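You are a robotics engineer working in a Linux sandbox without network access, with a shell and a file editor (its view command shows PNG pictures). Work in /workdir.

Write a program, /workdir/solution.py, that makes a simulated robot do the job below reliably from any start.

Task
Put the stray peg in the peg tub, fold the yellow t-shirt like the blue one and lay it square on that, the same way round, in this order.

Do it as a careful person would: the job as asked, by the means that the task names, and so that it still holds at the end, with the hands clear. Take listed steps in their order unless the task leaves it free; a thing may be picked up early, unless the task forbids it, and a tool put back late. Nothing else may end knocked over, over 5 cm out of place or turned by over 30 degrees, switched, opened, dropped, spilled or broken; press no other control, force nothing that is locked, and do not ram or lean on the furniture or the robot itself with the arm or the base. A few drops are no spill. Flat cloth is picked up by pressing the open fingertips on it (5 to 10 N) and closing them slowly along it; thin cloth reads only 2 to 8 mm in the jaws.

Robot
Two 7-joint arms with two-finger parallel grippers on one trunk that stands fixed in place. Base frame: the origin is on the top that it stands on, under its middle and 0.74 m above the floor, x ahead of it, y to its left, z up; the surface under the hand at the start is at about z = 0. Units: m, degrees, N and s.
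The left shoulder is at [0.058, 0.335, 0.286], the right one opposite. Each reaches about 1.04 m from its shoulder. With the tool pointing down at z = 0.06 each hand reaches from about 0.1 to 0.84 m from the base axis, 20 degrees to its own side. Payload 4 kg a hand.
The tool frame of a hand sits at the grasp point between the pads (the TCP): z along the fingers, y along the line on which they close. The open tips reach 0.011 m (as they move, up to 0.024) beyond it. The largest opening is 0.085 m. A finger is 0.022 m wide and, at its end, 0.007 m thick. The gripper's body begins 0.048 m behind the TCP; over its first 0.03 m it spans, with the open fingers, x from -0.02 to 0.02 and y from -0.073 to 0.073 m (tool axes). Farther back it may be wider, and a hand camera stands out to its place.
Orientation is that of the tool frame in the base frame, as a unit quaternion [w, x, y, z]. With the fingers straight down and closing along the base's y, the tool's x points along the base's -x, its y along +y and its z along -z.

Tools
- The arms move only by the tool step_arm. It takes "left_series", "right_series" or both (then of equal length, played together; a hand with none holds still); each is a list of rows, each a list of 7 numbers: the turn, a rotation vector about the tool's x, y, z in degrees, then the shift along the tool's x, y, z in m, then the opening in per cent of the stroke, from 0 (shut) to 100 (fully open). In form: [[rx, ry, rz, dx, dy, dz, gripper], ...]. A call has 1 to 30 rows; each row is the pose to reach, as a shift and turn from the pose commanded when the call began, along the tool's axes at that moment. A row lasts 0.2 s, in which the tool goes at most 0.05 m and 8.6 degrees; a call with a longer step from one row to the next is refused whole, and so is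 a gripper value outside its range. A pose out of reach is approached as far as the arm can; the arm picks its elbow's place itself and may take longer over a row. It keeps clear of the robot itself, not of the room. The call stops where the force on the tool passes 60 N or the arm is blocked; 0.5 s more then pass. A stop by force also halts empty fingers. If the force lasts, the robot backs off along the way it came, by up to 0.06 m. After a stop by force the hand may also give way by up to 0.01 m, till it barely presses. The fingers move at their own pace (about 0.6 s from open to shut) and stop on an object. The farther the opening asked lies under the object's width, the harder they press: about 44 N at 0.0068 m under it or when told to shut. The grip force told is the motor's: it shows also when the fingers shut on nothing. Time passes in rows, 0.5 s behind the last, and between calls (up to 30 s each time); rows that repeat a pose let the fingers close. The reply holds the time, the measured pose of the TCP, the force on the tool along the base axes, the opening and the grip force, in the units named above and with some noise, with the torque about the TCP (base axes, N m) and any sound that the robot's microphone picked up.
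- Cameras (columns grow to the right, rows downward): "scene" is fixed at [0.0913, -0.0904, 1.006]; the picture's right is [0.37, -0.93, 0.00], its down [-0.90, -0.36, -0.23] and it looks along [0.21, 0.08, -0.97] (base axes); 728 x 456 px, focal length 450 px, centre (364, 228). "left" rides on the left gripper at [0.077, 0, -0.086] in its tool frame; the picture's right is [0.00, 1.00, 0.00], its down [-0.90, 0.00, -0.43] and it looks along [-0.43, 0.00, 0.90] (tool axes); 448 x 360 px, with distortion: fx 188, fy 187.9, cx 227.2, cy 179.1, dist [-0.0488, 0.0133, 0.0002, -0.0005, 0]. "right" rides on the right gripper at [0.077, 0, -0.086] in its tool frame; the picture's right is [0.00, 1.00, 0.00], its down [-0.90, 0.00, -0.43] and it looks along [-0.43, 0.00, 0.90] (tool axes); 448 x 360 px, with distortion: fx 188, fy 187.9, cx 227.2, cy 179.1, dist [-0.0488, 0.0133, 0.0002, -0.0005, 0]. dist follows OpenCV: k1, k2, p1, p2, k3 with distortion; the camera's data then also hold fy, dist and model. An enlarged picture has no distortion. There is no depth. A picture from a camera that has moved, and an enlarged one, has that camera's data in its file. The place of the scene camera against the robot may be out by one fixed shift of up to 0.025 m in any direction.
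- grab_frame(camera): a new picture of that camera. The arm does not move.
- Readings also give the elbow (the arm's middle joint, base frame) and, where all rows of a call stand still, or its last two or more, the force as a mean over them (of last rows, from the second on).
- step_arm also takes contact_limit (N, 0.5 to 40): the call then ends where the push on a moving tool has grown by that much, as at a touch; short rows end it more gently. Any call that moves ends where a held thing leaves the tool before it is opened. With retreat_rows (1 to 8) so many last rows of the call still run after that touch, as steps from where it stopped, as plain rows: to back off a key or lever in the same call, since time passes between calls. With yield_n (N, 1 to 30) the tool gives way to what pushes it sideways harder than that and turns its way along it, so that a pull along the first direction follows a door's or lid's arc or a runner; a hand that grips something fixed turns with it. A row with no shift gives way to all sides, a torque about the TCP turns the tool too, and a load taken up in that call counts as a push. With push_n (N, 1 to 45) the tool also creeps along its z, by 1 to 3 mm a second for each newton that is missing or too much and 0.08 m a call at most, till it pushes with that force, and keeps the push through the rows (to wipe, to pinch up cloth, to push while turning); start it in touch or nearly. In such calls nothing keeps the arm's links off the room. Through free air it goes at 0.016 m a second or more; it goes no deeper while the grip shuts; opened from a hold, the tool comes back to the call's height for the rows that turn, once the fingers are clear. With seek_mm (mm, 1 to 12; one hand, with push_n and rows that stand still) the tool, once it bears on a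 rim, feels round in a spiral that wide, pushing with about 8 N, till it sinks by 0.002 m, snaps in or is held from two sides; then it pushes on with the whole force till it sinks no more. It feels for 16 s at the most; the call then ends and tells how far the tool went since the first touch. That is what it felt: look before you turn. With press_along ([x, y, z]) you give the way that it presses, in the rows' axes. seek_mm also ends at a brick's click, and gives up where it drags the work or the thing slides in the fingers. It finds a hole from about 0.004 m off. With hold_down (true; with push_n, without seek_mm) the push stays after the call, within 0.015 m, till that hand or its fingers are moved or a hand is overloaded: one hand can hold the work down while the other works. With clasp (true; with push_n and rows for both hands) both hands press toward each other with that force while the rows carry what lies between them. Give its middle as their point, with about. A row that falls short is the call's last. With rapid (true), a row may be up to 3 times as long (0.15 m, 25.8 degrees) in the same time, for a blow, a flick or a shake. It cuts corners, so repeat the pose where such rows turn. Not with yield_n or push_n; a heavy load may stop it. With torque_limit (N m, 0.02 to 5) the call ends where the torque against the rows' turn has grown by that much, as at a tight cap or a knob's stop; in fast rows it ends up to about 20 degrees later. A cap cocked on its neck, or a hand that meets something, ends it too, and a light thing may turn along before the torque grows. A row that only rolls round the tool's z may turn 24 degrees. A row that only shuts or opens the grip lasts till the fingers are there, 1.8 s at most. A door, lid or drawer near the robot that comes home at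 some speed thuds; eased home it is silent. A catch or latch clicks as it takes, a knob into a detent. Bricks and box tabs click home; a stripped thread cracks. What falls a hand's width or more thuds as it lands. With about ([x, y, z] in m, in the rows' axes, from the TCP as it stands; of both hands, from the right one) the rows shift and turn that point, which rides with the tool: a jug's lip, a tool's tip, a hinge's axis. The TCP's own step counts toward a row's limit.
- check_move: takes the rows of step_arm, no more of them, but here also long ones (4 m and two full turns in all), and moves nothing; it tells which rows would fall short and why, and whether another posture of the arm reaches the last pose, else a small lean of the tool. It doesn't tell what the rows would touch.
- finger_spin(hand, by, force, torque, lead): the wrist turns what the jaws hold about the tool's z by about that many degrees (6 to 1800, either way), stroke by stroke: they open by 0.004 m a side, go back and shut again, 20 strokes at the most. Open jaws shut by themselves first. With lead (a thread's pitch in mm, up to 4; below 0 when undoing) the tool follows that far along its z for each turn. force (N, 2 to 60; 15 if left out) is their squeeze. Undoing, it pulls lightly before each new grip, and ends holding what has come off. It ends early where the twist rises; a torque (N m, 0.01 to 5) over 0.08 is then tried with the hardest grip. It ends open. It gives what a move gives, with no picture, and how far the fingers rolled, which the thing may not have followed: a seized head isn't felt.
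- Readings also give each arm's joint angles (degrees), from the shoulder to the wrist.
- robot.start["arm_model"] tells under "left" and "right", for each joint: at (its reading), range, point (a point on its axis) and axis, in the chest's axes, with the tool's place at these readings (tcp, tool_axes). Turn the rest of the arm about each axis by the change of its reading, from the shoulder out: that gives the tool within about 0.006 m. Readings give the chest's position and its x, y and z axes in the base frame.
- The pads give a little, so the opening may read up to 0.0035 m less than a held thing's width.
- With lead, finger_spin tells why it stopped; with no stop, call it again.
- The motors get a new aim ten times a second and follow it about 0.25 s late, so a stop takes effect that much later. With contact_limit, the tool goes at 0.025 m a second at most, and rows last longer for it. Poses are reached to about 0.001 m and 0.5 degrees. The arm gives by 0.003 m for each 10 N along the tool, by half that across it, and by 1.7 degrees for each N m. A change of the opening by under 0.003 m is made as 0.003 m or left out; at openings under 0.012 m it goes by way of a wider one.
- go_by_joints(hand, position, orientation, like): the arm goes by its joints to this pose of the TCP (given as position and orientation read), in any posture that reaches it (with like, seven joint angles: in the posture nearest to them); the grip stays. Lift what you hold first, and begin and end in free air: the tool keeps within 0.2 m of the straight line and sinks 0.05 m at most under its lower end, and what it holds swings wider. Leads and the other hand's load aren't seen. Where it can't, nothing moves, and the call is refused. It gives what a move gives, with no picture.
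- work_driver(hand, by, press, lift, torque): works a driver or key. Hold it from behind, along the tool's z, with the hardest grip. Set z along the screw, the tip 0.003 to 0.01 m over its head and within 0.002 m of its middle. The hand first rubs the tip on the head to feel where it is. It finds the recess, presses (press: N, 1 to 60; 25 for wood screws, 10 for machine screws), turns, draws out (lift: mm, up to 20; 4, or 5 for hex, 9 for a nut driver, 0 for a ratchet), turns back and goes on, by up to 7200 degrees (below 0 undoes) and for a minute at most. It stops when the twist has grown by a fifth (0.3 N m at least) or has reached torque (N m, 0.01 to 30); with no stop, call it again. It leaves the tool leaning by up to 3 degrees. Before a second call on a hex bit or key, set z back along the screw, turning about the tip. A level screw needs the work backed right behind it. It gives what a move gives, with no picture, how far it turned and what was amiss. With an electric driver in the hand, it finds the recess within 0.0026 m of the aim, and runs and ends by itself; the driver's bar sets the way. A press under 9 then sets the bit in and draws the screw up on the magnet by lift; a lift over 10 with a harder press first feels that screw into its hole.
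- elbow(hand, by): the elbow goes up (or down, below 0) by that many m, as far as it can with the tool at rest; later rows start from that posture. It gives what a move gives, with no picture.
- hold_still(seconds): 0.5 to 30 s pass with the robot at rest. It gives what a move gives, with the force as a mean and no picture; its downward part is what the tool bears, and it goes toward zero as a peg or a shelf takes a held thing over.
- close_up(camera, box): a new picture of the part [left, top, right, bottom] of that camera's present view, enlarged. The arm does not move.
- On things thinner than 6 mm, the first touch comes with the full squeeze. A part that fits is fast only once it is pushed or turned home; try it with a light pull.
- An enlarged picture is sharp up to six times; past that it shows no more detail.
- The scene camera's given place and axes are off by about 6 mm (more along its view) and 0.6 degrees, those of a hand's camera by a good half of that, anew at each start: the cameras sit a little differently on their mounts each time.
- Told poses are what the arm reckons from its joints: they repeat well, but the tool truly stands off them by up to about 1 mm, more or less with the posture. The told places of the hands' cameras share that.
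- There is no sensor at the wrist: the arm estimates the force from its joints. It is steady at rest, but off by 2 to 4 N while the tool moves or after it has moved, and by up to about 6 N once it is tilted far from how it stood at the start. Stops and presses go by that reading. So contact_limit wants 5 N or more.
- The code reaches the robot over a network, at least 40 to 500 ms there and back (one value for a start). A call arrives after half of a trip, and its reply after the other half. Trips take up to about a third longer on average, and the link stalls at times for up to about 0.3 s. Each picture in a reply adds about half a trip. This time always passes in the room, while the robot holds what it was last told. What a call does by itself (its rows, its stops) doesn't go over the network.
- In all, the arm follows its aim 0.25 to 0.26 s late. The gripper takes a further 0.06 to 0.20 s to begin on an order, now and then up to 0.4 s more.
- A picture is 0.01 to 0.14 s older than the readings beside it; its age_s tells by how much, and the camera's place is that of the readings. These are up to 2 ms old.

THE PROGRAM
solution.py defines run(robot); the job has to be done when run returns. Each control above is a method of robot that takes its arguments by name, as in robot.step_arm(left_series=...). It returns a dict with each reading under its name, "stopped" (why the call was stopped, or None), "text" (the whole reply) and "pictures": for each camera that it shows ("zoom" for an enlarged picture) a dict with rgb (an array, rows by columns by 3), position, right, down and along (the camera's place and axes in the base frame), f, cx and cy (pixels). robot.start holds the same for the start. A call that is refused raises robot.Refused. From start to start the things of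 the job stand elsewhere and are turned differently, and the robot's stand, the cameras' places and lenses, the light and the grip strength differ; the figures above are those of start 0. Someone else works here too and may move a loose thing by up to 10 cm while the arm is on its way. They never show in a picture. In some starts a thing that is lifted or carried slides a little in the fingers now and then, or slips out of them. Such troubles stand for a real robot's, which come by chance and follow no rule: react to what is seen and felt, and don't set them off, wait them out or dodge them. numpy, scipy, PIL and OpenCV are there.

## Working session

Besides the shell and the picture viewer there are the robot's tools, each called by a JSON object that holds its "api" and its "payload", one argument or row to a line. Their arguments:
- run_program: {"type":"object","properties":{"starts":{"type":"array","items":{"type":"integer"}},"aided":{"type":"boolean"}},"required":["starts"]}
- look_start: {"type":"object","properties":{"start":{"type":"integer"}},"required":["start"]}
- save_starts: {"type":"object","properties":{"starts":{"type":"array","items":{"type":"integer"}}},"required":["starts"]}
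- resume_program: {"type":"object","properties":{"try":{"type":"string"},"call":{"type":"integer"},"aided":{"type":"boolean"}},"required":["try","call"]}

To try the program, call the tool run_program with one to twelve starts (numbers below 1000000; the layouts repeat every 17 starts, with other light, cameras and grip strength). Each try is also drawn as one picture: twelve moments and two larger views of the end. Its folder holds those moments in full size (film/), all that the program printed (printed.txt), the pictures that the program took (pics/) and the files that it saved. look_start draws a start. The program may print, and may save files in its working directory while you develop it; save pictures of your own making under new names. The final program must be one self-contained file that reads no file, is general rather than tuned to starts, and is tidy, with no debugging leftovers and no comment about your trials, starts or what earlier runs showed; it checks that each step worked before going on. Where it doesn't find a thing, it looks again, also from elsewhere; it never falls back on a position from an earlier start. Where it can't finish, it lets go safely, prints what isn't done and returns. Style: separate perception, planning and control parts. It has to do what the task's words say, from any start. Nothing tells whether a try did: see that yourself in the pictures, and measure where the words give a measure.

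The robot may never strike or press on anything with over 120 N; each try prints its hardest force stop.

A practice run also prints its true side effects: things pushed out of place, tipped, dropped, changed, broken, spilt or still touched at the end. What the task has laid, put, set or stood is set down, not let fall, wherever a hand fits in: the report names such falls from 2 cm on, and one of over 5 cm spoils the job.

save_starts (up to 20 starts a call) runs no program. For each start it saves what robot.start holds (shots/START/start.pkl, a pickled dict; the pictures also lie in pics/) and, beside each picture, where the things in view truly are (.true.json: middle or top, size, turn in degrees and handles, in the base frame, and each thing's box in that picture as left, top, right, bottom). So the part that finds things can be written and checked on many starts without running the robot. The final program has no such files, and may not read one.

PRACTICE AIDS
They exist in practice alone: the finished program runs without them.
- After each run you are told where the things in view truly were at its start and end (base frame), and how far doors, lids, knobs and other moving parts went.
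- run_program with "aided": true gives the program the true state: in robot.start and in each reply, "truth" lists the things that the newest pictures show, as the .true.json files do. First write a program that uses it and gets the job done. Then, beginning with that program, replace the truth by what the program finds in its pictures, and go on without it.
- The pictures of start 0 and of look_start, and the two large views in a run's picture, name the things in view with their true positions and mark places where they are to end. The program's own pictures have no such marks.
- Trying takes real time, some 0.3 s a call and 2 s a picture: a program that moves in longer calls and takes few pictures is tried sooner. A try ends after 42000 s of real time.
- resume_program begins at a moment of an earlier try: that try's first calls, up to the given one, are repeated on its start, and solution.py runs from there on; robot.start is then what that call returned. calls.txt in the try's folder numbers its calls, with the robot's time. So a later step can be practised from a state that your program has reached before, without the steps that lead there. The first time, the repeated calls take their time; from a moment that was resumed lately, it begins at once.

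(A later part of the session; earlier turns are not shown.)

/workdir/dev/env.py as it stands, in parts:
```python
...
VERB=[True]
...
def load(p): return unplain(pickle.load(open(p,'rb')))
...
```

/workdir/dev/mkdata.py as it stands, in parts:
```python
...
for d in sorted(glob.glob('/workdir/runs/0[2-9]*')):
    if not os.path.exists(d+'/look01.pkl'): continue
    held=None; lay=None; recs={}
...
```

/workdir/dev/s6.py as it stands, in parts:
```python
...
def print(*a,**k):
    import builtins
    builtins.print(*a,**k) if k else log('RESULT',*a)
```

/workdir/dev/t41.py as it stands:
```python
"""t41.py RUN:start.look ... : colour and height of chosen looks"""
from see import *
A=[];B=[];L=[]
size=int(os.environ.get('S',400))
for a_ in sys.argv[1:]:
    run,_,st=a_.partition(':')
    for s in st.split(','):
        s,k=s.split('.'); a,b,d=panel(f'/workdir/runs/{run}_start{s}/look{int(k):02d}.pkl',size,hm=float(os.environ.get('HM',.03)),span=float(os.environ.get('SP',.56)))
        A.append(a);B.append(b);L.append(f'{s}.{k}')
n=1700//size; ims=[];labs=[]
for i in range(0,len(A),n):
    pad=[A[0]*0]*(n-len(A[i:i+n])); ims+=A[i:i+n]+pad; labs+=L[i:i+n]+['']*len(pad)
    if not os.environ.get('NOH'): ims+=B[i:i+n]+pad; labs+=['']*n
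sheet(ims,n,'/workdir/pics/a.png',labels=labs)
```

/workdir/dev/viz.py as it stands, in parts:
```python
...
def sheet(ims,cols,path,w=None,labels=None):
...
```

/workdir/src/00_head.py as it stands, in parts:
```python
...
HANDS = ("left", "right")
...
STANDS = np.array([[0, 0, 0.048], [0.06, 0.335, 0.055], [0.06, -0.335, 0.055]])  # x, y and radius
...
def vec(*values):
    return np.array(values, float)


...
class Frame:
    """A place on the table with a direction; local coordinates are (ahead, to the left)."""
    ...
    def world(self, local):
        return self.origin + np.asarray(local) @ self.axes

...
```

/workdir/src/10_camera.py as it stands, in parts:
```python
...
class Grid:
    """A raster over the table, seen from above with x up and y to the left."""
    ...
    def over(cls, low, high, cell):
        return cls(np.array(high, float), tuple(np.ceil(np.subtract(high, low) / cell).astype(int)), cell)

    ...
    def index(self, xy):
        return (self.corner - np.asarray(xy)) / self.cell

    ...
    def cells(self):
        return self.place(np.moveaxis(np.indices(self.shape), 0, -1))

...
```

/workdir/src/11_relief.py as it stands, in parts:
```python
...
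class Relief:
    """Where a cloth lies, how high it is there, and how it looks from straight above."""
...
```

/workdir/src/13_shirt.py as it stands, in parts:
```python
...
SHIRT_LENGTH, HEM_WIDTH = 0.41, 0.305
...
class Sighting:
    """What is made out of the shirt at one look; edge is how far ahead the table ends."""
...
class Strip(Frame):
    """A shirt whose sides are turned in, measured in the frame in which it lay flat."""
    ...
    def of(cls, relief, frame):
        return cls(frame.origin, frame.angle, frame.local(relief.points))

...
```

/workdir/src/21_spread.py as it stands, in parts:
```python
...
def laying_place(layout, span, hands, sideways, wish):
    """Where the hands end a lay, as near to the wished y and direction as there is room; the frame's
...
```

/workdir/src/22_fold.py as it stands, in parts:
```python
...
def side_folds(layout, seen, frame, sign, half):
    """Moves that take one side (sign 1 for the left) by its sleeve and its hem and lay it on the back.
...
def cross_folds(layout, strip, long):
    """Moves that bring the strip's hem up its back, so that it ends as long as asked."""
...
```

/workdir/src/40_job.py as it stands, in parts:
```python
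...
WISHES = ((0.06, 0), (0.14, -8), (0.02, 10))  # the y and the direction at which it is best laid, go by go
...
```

View /workdir/pics/a.png

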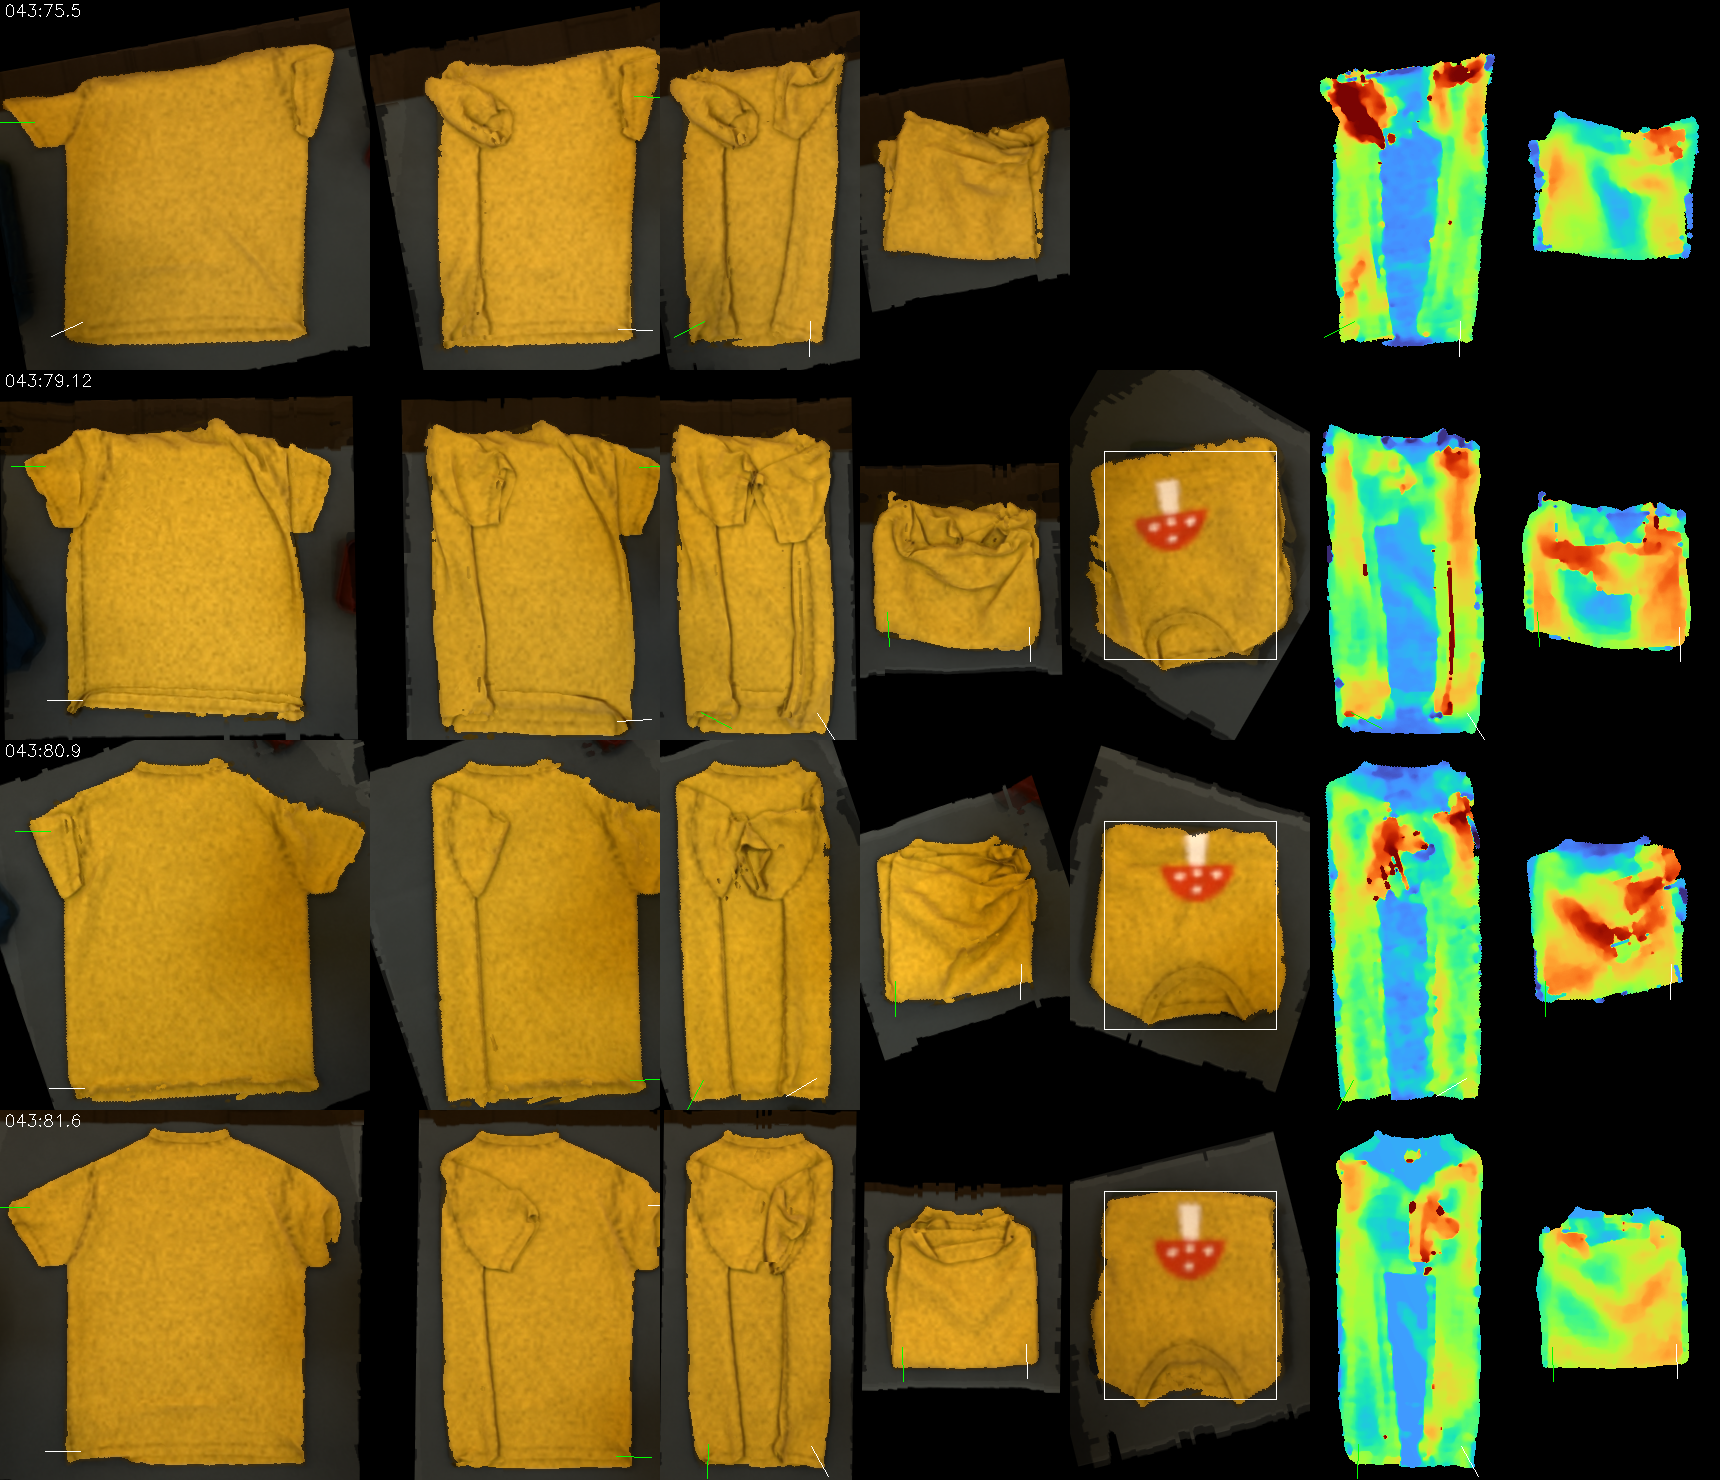

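```bash
cd /workdir/dev; cat layouts.py | head -40; echo ----; head -30 t29.py; echo ---; head -20 t39.py; echo ---; cat t15.py | head -40; ls /workdir/runs | sed 's/_start/ /' | awk '{print $2%17, $1"_start"$2}' | sort -n -s -k1,1 | awk '{a[$1]=$2} END{for(k in a) print k,a[k]}' | sort -n | tr '\n' ' '
```

```text
import json,numpy as np
X=[.59,.58,.58,.52,.59,.62,.66,.48,.64,.57,.62,.53,.65,.64,.54,.62,.59]
extra={4:([0.275,0.555],75),13:([0.335,0.415],80),15:([0.365,0.26],115)}
LAY=[]
for i in range(17):
    th={}
    for c in ['scene','left','right']:
        for t in json.load(open(f'/workdir/shots/{i}/pics/000_{c}.true.json'))['things']:
            if 'centre' in t: th.setdefault(t['name'],t)
    pile=(th['folded blue t-shirt']['centre'][:2],th['folded blue t-shirt']['yaw']) if 'folded blue t-shirt' in th else extra[i]
    LAY.append(dict(X=X[i],pile=pile,tub=(th['peg tub']['centre'][:2],th['peg tub']['yaw'])))
def sdbox(P,c,yaw,sx,sy):
    a=np.radians(yaw); d=P-np.array(c); u=np.abs(d@[np.cos(a),np.sin(a)])-sx/2; v=np.abs(d@[-np.sin(a),np.cos(a)])-sy/2
    return np.hypot(np.maximum(u,0),np.maximum(v,0))+np.minimum(np.maximum(u,v),0)
if __name__=='__main__':
    half=[(-.21,0),(-.21,.15),(0.04,.15),(0.02,.18),(.11,.225),(.21,.05)]
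    def dense(pl): return np.concatenate([np.linspace(a,b,6) for a,b in zip(pl,pl[1:])])
    H=dense(half); S=np.vstack([H,H*[1,-1]]); sleeve=np.abs(S[:,1])>0.155
    C=np.stack(np.meshgrid(np.arange(.2,.5,.01),np.arange(-.25,.35,.01)),-1).reshape(-1,1,2)
    ths=list(range(0,360,20)); print('   ',*[f'{t:4d}' for t in ths])
    for i,L in enumerate(LAY):
        o=[]
        for t in ths:
            a=np.radians(t); P=C+S@np.array([[np.cos(a),np.sin(a)],[-np.sin(a),np.cos(a)]])
            d=np.minimum.reduce([sdbox(P,*L['pile'],.2,.235),sdbox(P,*L['tub'],.13,.09),L['X']-P[...,0]+0.02+0.03*sleeve,sdbox(P,(0.02,0),0,.14,.1),np.linalg.norm(P-[.06,.33],axis=-1)-.06,np.linalg.norm(P-[.06,-.33],axis=-1)-.06])
            o.append(d.min(1).max())
        print(f'{i:3d}',*[f'{x*1000:4.0f}' for x in o])
----
from see import *
run,_,st=sys.argv[1].partition(':'); ims=[];labs=[]
for s in st.split(','):
    fs=sorted(glob.glob(f'/workdir/runs/{run}_start{s}/look*.pkl'))[-3:]
    for j,f in enumerate(fs):
        d=load(f); R=d['relief']
        if j==2: R=replace(R,height=R.height-.042)
        a,b,px=draw(R,size=320,hm=.05,span=.33 if j else .5)
        if j==2:
            t=d['truth']['folded blue t-shirt']; F=Frame(vec(*t['centre'][:2]),t['yaw']-90)
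            for im in (a,b):
                cv2.polylines(im,[np.array([px(F.world((x*.1145,y*.0945))) for x,y in((1,1),(1,-1),(-1,-1),(-1,1))])],True,(255,255,255),1)
                for c in d['truth']['yellow t-shirt']['corners']: cv2.circle(im,px(c),3,(0,0,255),-1)
        ims+=[b] if j==0 else [a,b]; labs+=[s]*(1+(j>0))
sheet(ims,5,'/workdir/pics/a.png',labels=labs)
---
from see import *
ims=[]
for f in ['040_start67/look05','039_start67/look05','029_start59/'+os.path.basename(sorted(glob.glob('/workdir/runs/029_start59/look*'))[-1])[:-4]]:
    d=load('/workdir/runs/%s.pkl'%f)
    for p in d['plates']:
        m=shirt_mask(p); im=bgr(np.clip(p.rgb*1.4,0,255).astype('u1')); im=cv2.resize(im,None,fx=1.6,fy=1.6); m=cv2.resize(m.astype('u1'),im.shape[1::-1])
        cs,_=cv2.findContours(m,cv2.RETR_LIST,cv2.CHAIN_APPROX_NONE); cv2.drawContours(im,cs,-1,(0,255,0),1)
        c=np.zeros((520,520,3),'u1'); im=im[:520,:520]; c[:im.shape[0],:im.shape[1]]=im; ims.append(c)
sheet([ims[k] for k in (0,2,4,1,3,5)],3,'/workdir/pics/a.png')
---
from mock import *
import time
d=load('/workdir/runs/026_start29/look09.pkl'); S=Sighting(d['relief'],d['layout'].edge); R=Mock(); job=Job(R); job.layout=d['layout']
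def cut(f):
    m=S.relief.mask&f(*np.moveaxis(S.fit.local(S.relief.grid.cells),-1,0)); return Sighting(replace(S.relief,mask=m),S.edge)
pre=[Sighting(load('/workdir/runs/026_start29/look%02d.pkl'%k)['relief'],S.edge) for k in range(1,9)]
looks=iter(pre+[S,cut(lambda a,c:c<.092),cut(lambda a,c:abs(c)<.094),cut(lambda a,c:(abs(c)<.094)&(a>-.22)),S])
job.look_at_shirt=lambda *a:next(looks); job.look_at_pile=lambda:Box(vec(.442,.259),18.4,vec(.2264,.1867),.0436)
t=time.time(); S.lies_flat=lambda:True
print(job.fold_and_stack(5),R.t,time.time()-t)
0 042_start0 1 029_start69 2 043_start70 3 043_start71 4 043_start72 5 043_start73 6 043_start74 7 043_start75 8 043_start76 9 043_start77 10 043_start78 11 043_start79 12 043_start80 13 043_start81 14 029_start65 15 029_start66 16 041_start67 
```

```bash
cd /workdir/dev; cat > t43.py <<'E'
"""hem lay in all 17 layouts"""
from env import *
VERB[0]=False
LAYS={}
for D in sorted(glob.glob('/workdir/runs/0[234]*_start*')):
    fs=sorted(glob.glob(D+'/look01.pkl'))
    if fs and D[-11:-8] in('026','027','028','029','043'):
        try: LAYS[int(D.split('start')[1])%17]=load(fs[0])['layout']
        except Exception as e: pass
for L in LAYS.values():
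    L.pile.size=vec(.229,.189)
half=np.array([(-.41,0),(-.41,.1525),(-.185,.156),(-.172,.19),(-.1,.228),(-.04,.135),(0,.052),(-.008,0)]); OUT=np.vstack([half,half[::-1]*(1,-1)])
def synth(F,edge,clip=(1,-1)):
    g=Grid.over(F.world(OUT).min(0)-.03,F.world(OUT).max(0)+.03,.00125); m=np.zeros(g.shape,'u1')
    o=OUT.copy(); o[:,1]=np.clip(o[:,1],clip[1],clip[0])
    cv2.fillPoly(m,[np.round(g.index(F.world(o))[:,::-1]).astype('i4')],1); m=(m>0)&(g.cells[...,0]<edge+.012)
    return Sighting(Relief(g,m,np.full(g.shape,.005,'f4'),np.zeros(g.shape+(3,))+(200,150,20)),edge)
def costs(L,F):
    a=side_folds(L,synth(F,L.edge),F,1,.094); b=side_folds(L,synth(F,L.edge,(.096,-1)),F,-1,.094)
    c=cross_folds(L,Strip.of(synth(F,L.edge,(.096,-.096)).relief,F),.22)
    return [round(m[0].cost,1) if m else None for m in (a,b,c)]
def pic(L,Fs):
    im=np.full((300,420,3),40,'u1'); px=lambda P:np.round(np.c_[(.65-np.atleast_2d(P)[:,1])*400,(.7-np.atleast_2d(P)[:,0])*400]).astype('i4')
    cv2.line(im,tuple(px((L.edge,1))[0]),tuple(px((L.edge,-1))[0]),(200,200,200),1)
    for B,c in((L.tub,(0,0,255)),(L.pile,(255,100,0))): cv2.fillPoly(im,[px(B.world(np.array([(1,1),(1,-1),(-1,-1),(-1,1)])*B.size/2))],c)
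    for s in STANDS: cv2.circle(im,tuple(px(s[:2])[0]),int(s[2]*400),(180,180,180),-1)
    for F,c in zip(Fs,[(0,255,255),(0,255,0),(255,0,255)]): cv2.polylines(im,[px(F.world(OUT))],True,c,1)
    return im
if __name__=='__main__':
    ims=[];labs=[]
    for k in sorted(LAYS):
        L=LAYS[k]; Fs=[]
        for w in WISHES:
            P=laying_place(L,HEM_WIDTH,HANDS,False,w); Fs.append(Frame(P.world((.40,0)),P.angle))
            top=Fs[-1].world([(-.02,.095),(-.02,-.095)])[:,0].max()-L.edge
            print(k,'edge %.2f'%L.edge,P.origin.round(2),round(P.angle),'over %.0f'%(top*1000),costs(L,Fs[-1]) if 'c' in sys.argv and w==WISHES[0] else '',end=' | ')
        print(); ims.append(pic(L,Fs)); labs.append(str(k))
    sheet(ims+[ims[0]*0]*3,4,'/workdir/pics/a.png',labels=labs+['']*3)
E
time python3 t43.py c
```

```text
0 edge 0.58 [0.21 0.1 ] 15 over 24 [np.float64(0.4), np.float64(0.1), np.float64(1.5)] | 0 edge 0.58 [0.21 0.1 ] 15 over 24  | 0 edge 0.58 [0.22 0.06] 20 over 32  | 
1 edge 0.58 [0.22 0.09] 15 over 34 [np.float64(0.1), np.float64(0.1), np.float64(1.2)] | 1 edge 0.58 [0.22 0.09] 15 over 34  | 1 edge 0.58 [0.22 0.09] 15 over 34  | 
2 edge 0.58 [0.21 0.06] 10 over 20 [np.float64(0.0), np.float64(0.0), np.float64(1.4)] | 2 edge 0.58 [0.21 0.06] 10 over 20  | 2 edge 0.58 [0.21 0.06] 10 over 20  | 
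3 edge 0.53 [0.17 0.04] 20 over 30 [np.float64(0.2), np.float64(0.0), np.float64(1.5)] | 3 edge 0.53 [0.16 0.22] -15 over 22  | 3 edge 0.53 [0.17 0.04] 20 over 30  | 
4 edge 0.58 [0.16 0.23] -15 over -29 [np.float64(0.9), np.float64(0.1), np.float64(2.4)] | 4 edge 0.58 [0.16 0.23] -15 over -29  | 4 edge 0.58 [0.2  0.08] 20 over 9  | 
5 edge 0.63 [0.21 0.05] 15 over -27 [np.float64(0.0), np.float64(0.0), np.float64(1.3)] | 5 edge 0.63 [0.2  0.22] -20 over -39  | 5 edge 0.63 [0.21 0.02] 20 over -29  | 
6 edge 0.63 [0.22 0.08] 15 over -17 [np.float64(0.1), np.float64(0.1), np.float64(1.1)] | 6 edge 0.63 [0.22 0.18] 0 over -29  | 6 edge 0.63 [0.2  0.03] 25 over -44  | 
7 edge 0.48 [0.11 0.05] 25 over 13 [np.float64(0.6), np.float64(0.1), np.float64(2.1)] | 7 edge 0.48 [0.17 0.21] -10 over 79  | 7 edge 0.48 [0.11 0.05] 25 over 13  | 
8 edge 0.63 [0.29 0.06] 0 over 38 [np.float64(0.0), np.float64(0.0), np.float64(0.8)] | 8 edge 0.63 [0.29 0.07] 0 over 38  | 8 edge 0.63 [0.29 0.06] 0 over 38  | 
9 edge 0.58 [0.16 0.25] -15 over -29 [np.float64(1.3), np.float64(0.1), np.float64(1.8)] | 9 edge 0.58 [0.16 0.25] -15 over -29  | 9 edge 0.58 [0.2  0.02] 35 over -15  | 
10 edge 0.63 [0.23 0.07] 5 over -9 [np.float64(0.0), np.float64(0.0), np.float64(1.2)] | 10 edge 0.63 [0.22 0.11] 0 over -26  | 10 edge 0.63 [0.23 0.03] 10 over -5  | 
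11 edge 0.53 [0.19 0.15] 0 over 37 [np.float64(0.4), np.float64(0.1), np.float64(1.7)] | 11 edge 0.53 [0.19 0.15] 0 over 37  | 11 edge 0.53 [0.19 0.15] 0 over 37  | 
12 edge 0.63 [0.11 0.01] -20 over -129 [np.float64(0.0), np.float64(0.4), np.float64(2.3)] | 12 edge 0.63 [0.11 0.01] -20 over -129  | 12 edge 0.63 [0.11 0.01] -20 over -129  | 
13 edge 0.63 [0.2  0.02] 0 over -49 [np.float64(0.0), np.float64(0.0), np.float64(1.6)] | 13 edge 0.63 [0.21 0.09] -10 over -28  | 13 edge 0.63 [0.2 0. ] 5 over -42  | 
14 edge 0.58 [0.16 0.26] -15 over -26 [np.float64(1.2), np.float64(0.1), np.float64(1.8)] | 14 edge 0.58 [0.16 0.26] -15 over -26  | 14 edge 0.58 [0.21 0.09] 20 over 22  | 
15 edge 0.63 [ 0.22 -0.09] 5 over -22 [np.float64(0.1), np.float64(0.2), np.float64(1.2)] | 15 edge 0.63 [ 0.22 -0.09] 5 over -22  | 15 edge 0.63 [ 0.22 -0.09] 5 over -22  | 
16 edge 0.58 [0.17 0.04] 15 over -16 [np.float64(0.1), np.float64(0.0), np.float64(1.6)] | 16 edge 0.58 [0.19 0.16] -5 over -1  | 16 edge 0.58 [0.17 0.03] 15 over -16  | 
real	9m10.433s
user	8m4.042s
sys	0m50.957s
```

View /workdir/pics/a.png

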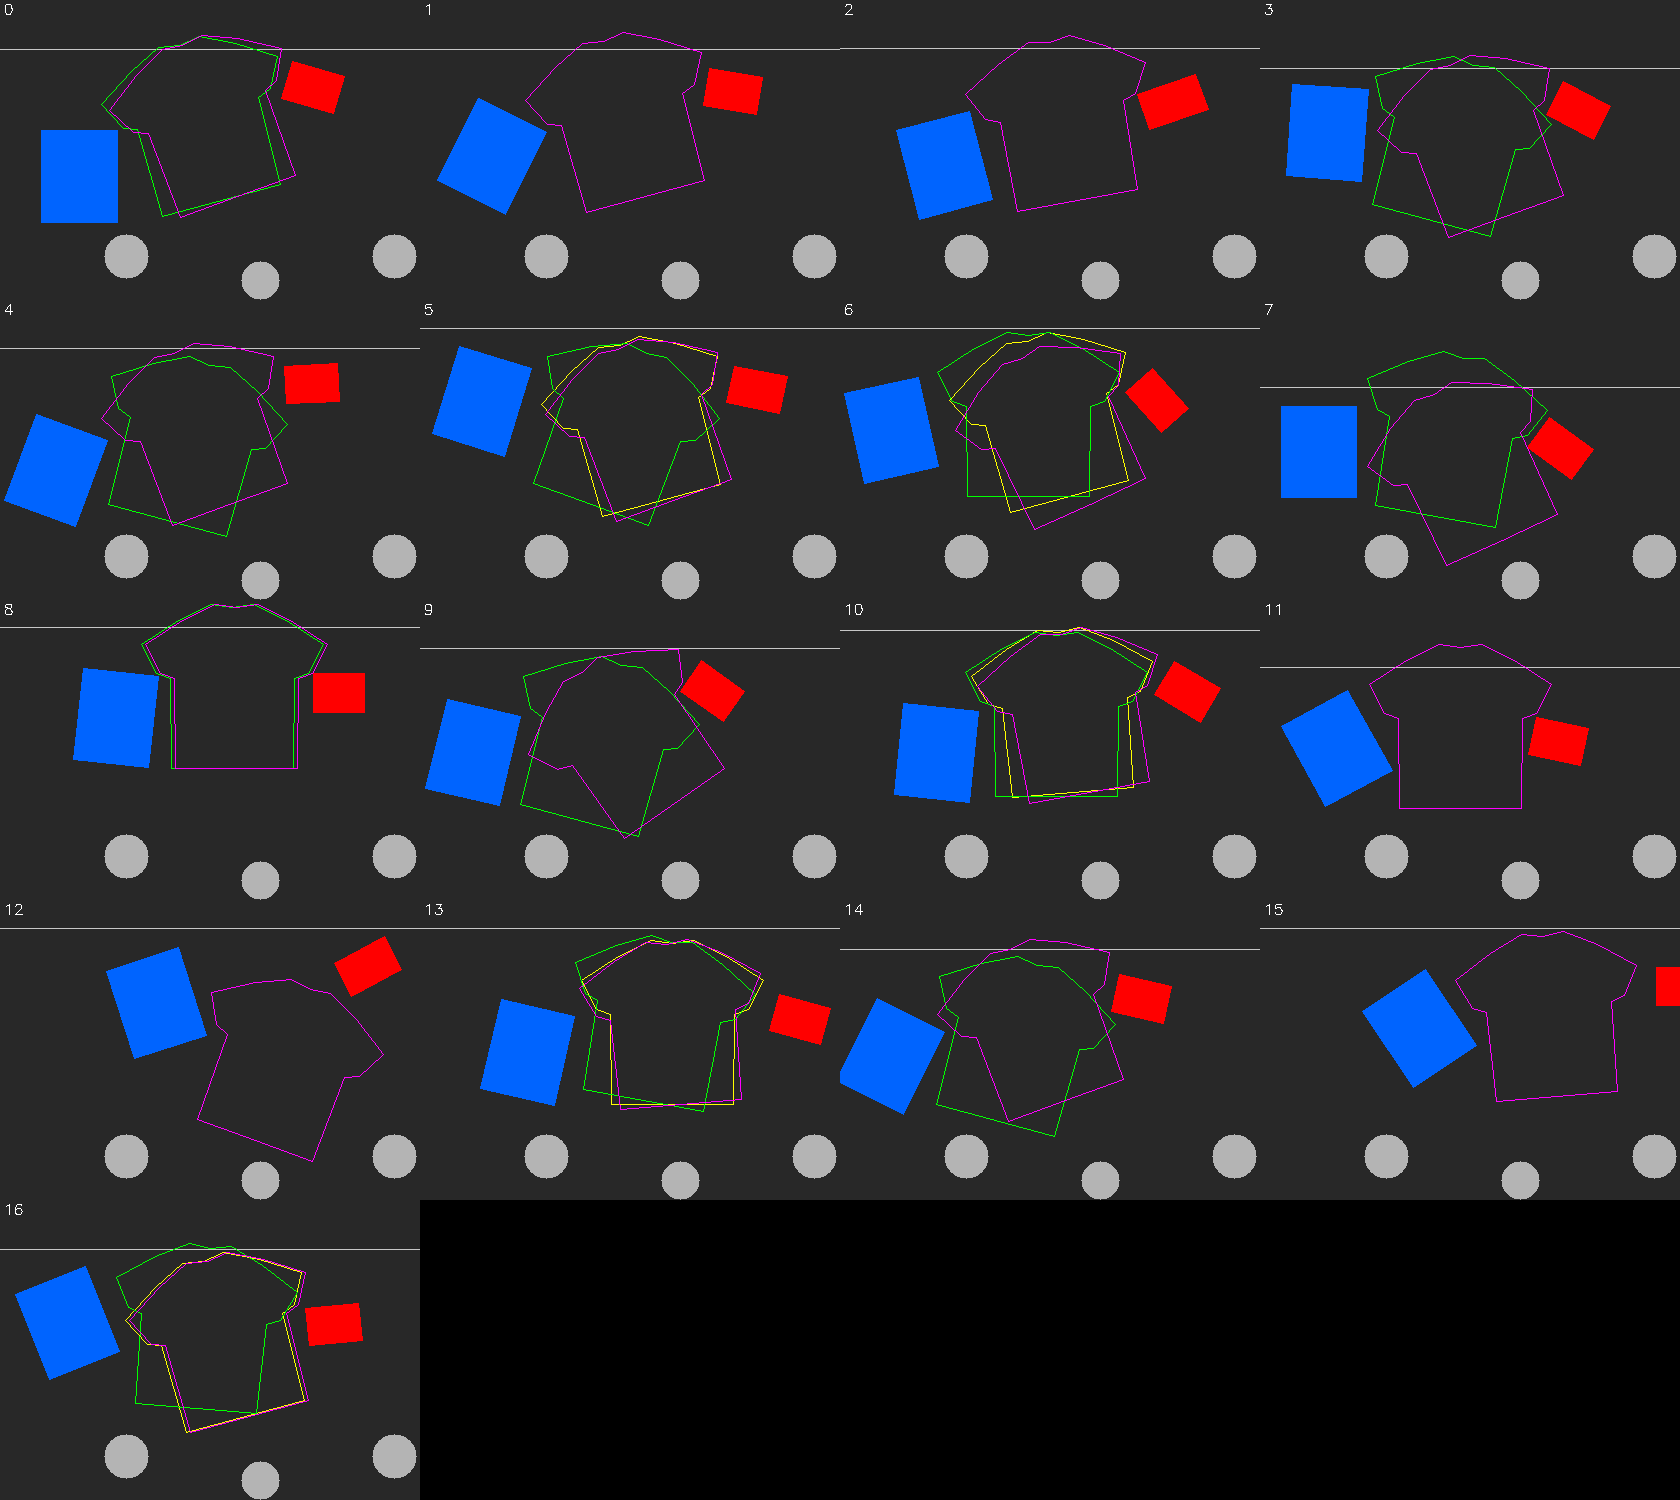

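```bash
cd /workdir; p(){ awk "/LOOK $2 /,/LOOK $(($2+1)) /" runs/043_start$1/log.txt | cut -c1-330 | head -${3:-9}; echo; }; p 77 7 22; p 77 9 12; p 79 15 16 | tail -9; p 80 6 12; p 80 11 9
```

```text
LOOK 7 area 0.130 open 0.9 floor [-0.002  -0.0036 -0.0009]
  flat? mis 7.0 ang -13 [0.9 0.9 0.6 1. ] down  [0.0051 0.0077 0.0115]
  [242.7 1882s] | l [0.379 0.451 0.48 ] s0 l[0. 0.] d[-1.  1. -0.] g85.3 F[0.1, -1.4, 0.2] e0.35 | r [0.28  0.149 0.421] s0 l[2. 0.] d[ 0. -1.  1.] g85.3 F[0.7, -2.8, 0.4] e-0.14
PILE Box(origin=array([0.31270802, 0.52490548]), angle=np.float64(-15.124008178710938), size=array([0.22813243, 0.18764218]), top=np.float64(0.03689438631398746))
PLAN move {'left': ([0.512, 0.386], -13, [1.0, -0.0]), 'right': ([0.172, 0.362], -13, [-24.0, 6.0])} [] 0 0.98
  [254.2 1900s] | l [0.511 0.387 0.084] s-13 l[ 1. -0.] d[-0.  1.  0.] g45.2 F[0.3, -2.0, 0.2] e0.40 | r [0.196 0.356 0.08 ] s-13 l[-24.   6.] d[-0. -1.  2.] g45.2 F[-0.1, -0.1, 1.9] e0.02
  [256.8 1924s] | l [0.509 0.365 0.028] s-13 l[ 1. -0.] d[1. 1. 3.] g4.3 F[1.7, 1.0, 5.3] e0.39 | r [0.167 0.341 0.03 ] s-13 l[-24.   6.] d[0. 1. 4.] g4.3 F[-0.8, 1.1, 2.1] e0.02
  [260.1 1975s] | l [0.467 0.195 0.042] s-13 l[0. 0.] d[0. 0. 1.] g2.8 F[0.0, -0.8, 1.1] e0.28 | r [0.167 0.342 0.033] s-13 l[-24.   6.] d[-0. -1.  0.] g4.1 F[0.0, -0.5, 0.3] e0.02
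  [262.9 2003s] | l [0.463 0.177 0.105] s-13 l[0. 0.] d[-0. -0.  1.] g20.9 F[0.1, -1.8, 0.2] e0.28 | r [0.163 0.324 0.097] s-13 l[-24.   6.] d[-1. -1. -0.] g21.1 F[-1.2, -0.6, 0.4] e-0.00
  [264.6 2004s] | l [0.463 0.177 0.17 ] s-13 l[0. 0.] d[-0.  0. -0.] g20.9 F[-0.3, -0.7, 1.1] e0.30 | r [0.2   0.324 0.169] s-13 l[-24.   6.] d[-0. -1. -1.] g21.1 F[-0.7, -0.7, 2.1] e-0.01
  [267.9 2006s] | l [0.429 0.208 0.23 ] s-11 l[ 1. -0.] d[0. 0. 0.] g20.9 F[0.4, -0.8, 0.6] e0.46 | r [0.22  0.253 0.262] s-10 l[-17.   8.] d[0. 0. 0.] g21.1 F[0.0, -1.1, 2.2] e-0.09 
    >> ['left hand out of reach, approached as far as the arm can: row 1 (row 1: the arm would meet the other arm; short by 0.027 m and 1.0 degrees)'] [[-30.3, 34.2, -75.2, 102.7, 35.8, 70.5, -43.9], [55.7, 44.2, -21.4, 54.3, -3.5, 81.4, -80.6]]
  straighten left [-30.3, 34.2, -75.2, 102.7, 35.8, 70.5, -43.9] [-30.3, 34.2, -75.2, 102.7, 35.8, 70.5, -43.9]
  [267.9 2007s] | l [0.429 0.208 0.23 ] s-11 l[ 1. -0.] d[0. 0. 0.] g20.9 F[0.4, -0.8, 0.6] e0.46 
    >> ['left hand out of reach, approached as far as the arm can: row 1 (row 1: the arm would meet the other arm; short by 0.027 m and 1.0 degrees)'] [[-30.3, 34.2, -75.2, 102.7, 35.8, 70.5, -43.9]]
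  straighten right [55.7, 44.2, -21.4, 54.3, -3.5, 81.4, -80.6] [62.0, 42.9, -6.2, 54.6, -14.2, 82.5, -74.6]
  [269.6 2008s] | r [0.22  0.253 0.262] s-10 l[-17.   8.] d[-0. -0. -1.] g21.1 F[-0.1, 1.1, 2.3] e-0.08
  [272.4 2011s] | l [0.426 0.21  0.235] s-11 l[ 1. -0.] d[0. 0. 0.] g85.3 F[1.2, -0.4, 0.1] e0.46 | r [0.24  0.183 0.355] s-7 l[-9.  9.] d[0. 0. 0.] g84.8 F[0.9, 0.4, 0.8] e-0.16 
    >> ['left hand out of reach, approached as far as the arm can: row 1 (row 1: the arm would meet the other arm; short by 0.106 m and 4.0 degrees)'] [[-31.1, 33.2, -75.6, 102.8, 35.1, 70.8, -43.7], [60.2, 28.6, -5.3, 61.5, -9.7, 85.4, -71.2]]
  straighten left [-31.1, 33.2, -75.6, 102.8, 35.1, 70.8, -43.7] [10.6, 14.5, -9.7, 104.1, 3.3, 60.6, -11.0]
  [276.2 2013s] | l [0.426 0.21  0.235] s-11 l[ 1. -0.] d[-1. -0. -0.] g85.3 F[0.1, -1.4, 0.5] e0.32
  straighten right [60.2, 28.6, -5.3, 61.5, -9.7, 85.4, -71.2] [60.2, 28.6, -5.3, 61.5, -9.7, 85.4, -71.2]

LOOK 9 area 0.080 open 0.56 floor [ 0.0015 -0.0012 -0.0014]
STRIP [-0.437 -0.002] 96/-104 100/-102 98/-97 98/-97 97/-97 96/-95 97/-89 96/-91 wid=0.3 sid=0.4 hem=0.1
PLAN move {'left': ([0.169, 0.352], 15, [-30.0, -12.0]), 'right': ([0.122, 0.201], 75, [2.0, 9.0])} [] 0 2.61
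  [313.9 2153s] | l [0.199 0.365 0.075] s15 l[-30. -12.] d[1. 0. 0.] g45.2 F[-1.9, -1.2, 1.6] e0.41 | r [0.12  0.192 0.083] s75 l[2. 9.] d[0. 0. 0.] g45.2 F[0.3, 0.6, 0.0] e-0.08
  [316.3 2179s] | l [0.175 0.331 0.029] s15 l[-30. -12.] d[0. 0. 4.] g1.5 F[-1.1, 3.6, 11.8] e0.41 | r [0.144 0.197 0.03 ] s75 l[2. 9.] d[-0.  2.  4.] g5.2 F[-1.4, 0.2, 6.7] e-0.05
  [317.6 2197s] | l [0.21  0.321 0.093] s15 l[-24.  -6.] d[0. 0. 0.] g0.4 F[-1.1, -1.0, 1.0] e0.36 | r [0.179 0.185 0.093] s75 l[6. 0.] d[0. 0. 0.] g3.2 F[-0.7, -0.9, 0.0] e-0.06 
    >> ['stopped in row 3 (left hand): the held thing left the tool; the commanded pose is now the measured one'] [[-7.2, 25.0, -2.1, 134.6, -4.5, 45.3, -6.2], [69.6, 43.0, -17.9, 87.9, 22.8, 51.6, -21.8]]
  [320.6 2211s] | l [0.21  0.32  0.152] s15 l[-24.  -6.] d[-1. -1. -1.] g21.6 F[-1.9, 0.0, 1.3] e0.35 | r [0.179 0.185 0.155] s75 l[6. 0.] d[-0. -0. -1.] g21.1 F[-0.2, -0.9, 1.6] e-0.09
RESULT Not done: fold the yellow t-shirt and lay it on the blue one (the yellow shirt does not lie neatly on the pile).
  in turn [0.027, 0.02, 0.03]
  [322.3 2212s] | r [ 0.3   -0.05   0.498] s0 l[10.  0.] d[ 0. -0. -2.] g85.3 F[1.5, -1.0, -0.1] e-0.31
  [324.0 2214s] | l [0.319 0.25  0.52 ] s0 l[8. 0.] d[-1.  0. -0.] g84.8 F[0.3, -0.8, 0.8] e0.34

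  [497.0 3594s] | l [0.343 0.576 0.079] s-62 l[-19. -10.] d[0. 1. 0.] g6.8 F[-0.6, 0.3, 1.3] e0.55 | r [0.454 0.426 0.08 ] s-62 l[12. 24.] d[0. 0. 1.] g5.8 F[-1.7, 0.9, 2.6] e0.04
  [501.1 3623s] | l [0.369 0.59  0.146] s-61 l[-19. -10.] d[0. 0. 0.] g31.0 F[0.6, -0.2, -1.8] e0.54 | r [0.479 0.439 0.132] s-62 l[12. 24.] d[0. 0. 0.] g25.6 F[-0.2, 1.1, 2.0] e0.03 
    >> ['right hand out of reach, approached as far as the arm can: row 6 (row 6: joint 4 at its end (1 is at the shoulder); short by 0.013 m and 0.0 degrees)'] [[-48.3, 41.0, -18.6, 84.7, 13.6, 78.6, 87.8], [61.6, 79.3, 37.0, 1.9, -38.2, 72.1, -121.9]]
  [502.8 3624s] | l [0.37 0.59 0.17] s-61 l[-19. -10.] d[0. 0. 0.] g31.0 F[-0.2, 1.3, -1.6] e0.53 | r [0.48  0.439 0.169] s-62 l[14. 30.] d[ 1. -0. -1.] g25.6 F[-1.0, 2.4, 1.3] e0.03
  [506.0 3626s] | l [0.38  0.451 0.48 ] s0 l[0. 0.] d[-0.  1. -0.] g85.3 F[0.8, -0.3, -0.4] e0.34 | r [0.28  0.15  0.419] s0 l[2. 0.] d[ 0. -0. -1.] g85.0 F[1.0, 0.9, -0.1] e-0.11
  straighten left [-9.3, 4.9, 13.8, 69.6, -1.6, 105.5, 22.5] [-19.0, 5.3, 2.1, 69.2, 0.0, 105.6, 20.9]
  [507.5 3627s] | l [0.38  0.451 0.48 ] s0 l[0. 0.] d[-0.  1. -0.] g85.3 F[0.5, -0.3, -0.6] e0.35
  straighten right [78.3, 32.0, 29.4, 44.2, -14.2, 105.2, -56.7] [63.0, 32.0, -8.3, 42.5, 6.5, 105.0, -68.5]

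LOOK 6 area 0.090 open 0.62 floor [ 0.0099 -0.0016  0.001 ]
  flat? mis 14.6 ang -172 [0.8 0.9 0.  0. ] up CUFF [0.0134 0.0299 0.0626]
PLAN hem {'left': ([0.148, 0.118], 3, [-18.0, -2.0]), 'right': ([0.451, 0.132], 128, [0.0, 0.0])} [0. 0.] -93 0.93
  in turn [0.024, 0.03, 0.012]
  [194.1 1503s] | l [0.167 0.123 0.081] s3 l[-18.  -2.] d[0. 2. 1.] g45.2 F[-0.2, 0.3, -2.4] e0.22
  [197.3 1506s] | r [0.451 0.132 0.084] s128 l[0. 0.] d[ 0. -0.  0.] g45.2 F[-0.8, 0.0, -2.3] e-0.14
  [199.8 1530s] | l [0.149 0.097 0.028] s3 l[-18.  -2.] d[-0.  1.  2.] g0.0 F[-1.0, 2.7, 5.6] e0.17 | r [0.434 0.118 0.027] s128 l[0. 0.] d[1. 0. 2.] g0.4 F[-0.1, 1.9, 1.5] e-0.14
MISSED ['left', 'right']
  [203.9 1577s] | l [0.15  0.085 0.028] s3 l[-18.  -2.] d[0. 2. 2.] g4.0 F[-0.2, 2.9, 5.8] e0.16 | r [0.423 0.11  0.027] s128 l[0. 0.] d[ 1. -0.  2.] g2.4 F[0.8, 0.9, 1.1] e-0.14
  [208.8 1647s] | l [0.421 0.169 0.46 ] s-89 l[0. 0.] d[ 1.  1. -0.] g3.6 F[-0.7, 0.4, 0.8] e0.25 | r [ 0.42  -0.107  0.459] s36 l[0. 0.] d[-0.  0. -1.] g2.4 F[-0.4, -1.1, -0.9] e-0.30
  [210.8 1673s] | l [0.42  0.192 0.46 ] s-89 l[0. 0.] d[-0. -0. -1.] g3.6 F[-0.4, -1.9, -0.5] e0.26 | r [ 0.42  -0.131  0.459] s36 l[0. 0.] d[ 0.  0. -1.] g2.4 F[-0.7, 2.0, -0.7] e-0.31
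HELD span 0.323 [3.6, 2.4] {'left': [32, 3, 36, 50, 45], 'right': [3, 33, 48, 35, 43]}

LOOK 11 area 0.082 open 0.57 floor [0.0079 0.0003 0.0014]
STRIP [-0.438  0.005] 98/-93 97/-96 97/-100 97/-97 97/-98 96/-97 96/-94 95/-94 wid=0.2 sid=0.2 hem=0.1
PLAN move {'left': ([0.115, 0.099], 43, [-18.0, 0.0]), 'right': ([0.08, -0.035], 13, [-24.0, 0.0])} [] 0 3.01
  [354.4 2513s] | l [0.133 0.101 0.081] s43 l[-18.   0.] d[0. 2. 0.] g45.2 F[0.0, -0.2, -1.5] e0.23 | r [ 0.105 -0.034  0.078] s13 l[-24.   0.] d[ 0.  1. -0.] g45.2 F[-0.8, -2.0, 1.8] e-0.13
  [357.5 2550s] | l [0.129 0.084 0.029] s43 l[-18.   0.] d[-1.  2.  3.] g2.4 F[-1.9, 0.8, 9.5] e0.18 | r [ 0.086 -0.054  0.03 ] s13 l[-24.   0.] d[1. 3. 4.] g4.0 F[-0.2, 2.7, 13.2] e-0.10
  [362.0 2613s] | l [ 0.472 -0.021  0.055] s43 l[0. 0.] d[ 1.  2. -0.] g2.4 F[-0.5, -0.2, 1.0] e0.14 | r [ 0.431 -0.163  0.054] s13 l[0. 0.] d[ 0.  1. -1.] g4.0 F[-0.1, 0.5, 1.1] e-0.15
  [365.0 2647s] | l [ 0.488 -0.027  0.118] s43 l[0. 0.] d[0. 1. 0.] g21.2 F[-0.6, 1.0, 0.7] e0.16 | r [ 0.447 -0.169  0.118] s13 l[0. 0.] d[-0. -0. -1.] g20.8 F[0.4, 0.3, -0.2] e-0.17
  [365.8 2648s] | l [ 0.488 -0.027  0.17 ] s43 l[0. 0.] d[0. 1. 0.] g21.2 F[-0.2, -0.2, -0.2] e0.17 | r [ 0.448 -0.169  0.17 ] s13 l[0. 0.] d[0. 0. 0.] g20.8 F[-0.6, -1.6, -2.7] e-0.19
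  [369.0 2650s] | l [0.38  0.211 0.48 ] s0 l[0. 0.] d[-0.  1. -0.] g85.3 F[0.4, 0.7, 0.1] e0.33 | r [ 0.38 -0.09  0.46] s0 l[0. 0.] d[-0. -0. -0.] g85.3 F[-1.4, -0.7, 0.5] e-0.23
```

```bash
cd /workdir/dev; python3 t41.py 043:80.6,71.3,71.4,71.8,74.4,78.6,78.7,77.9
```

```text
(no output)
```

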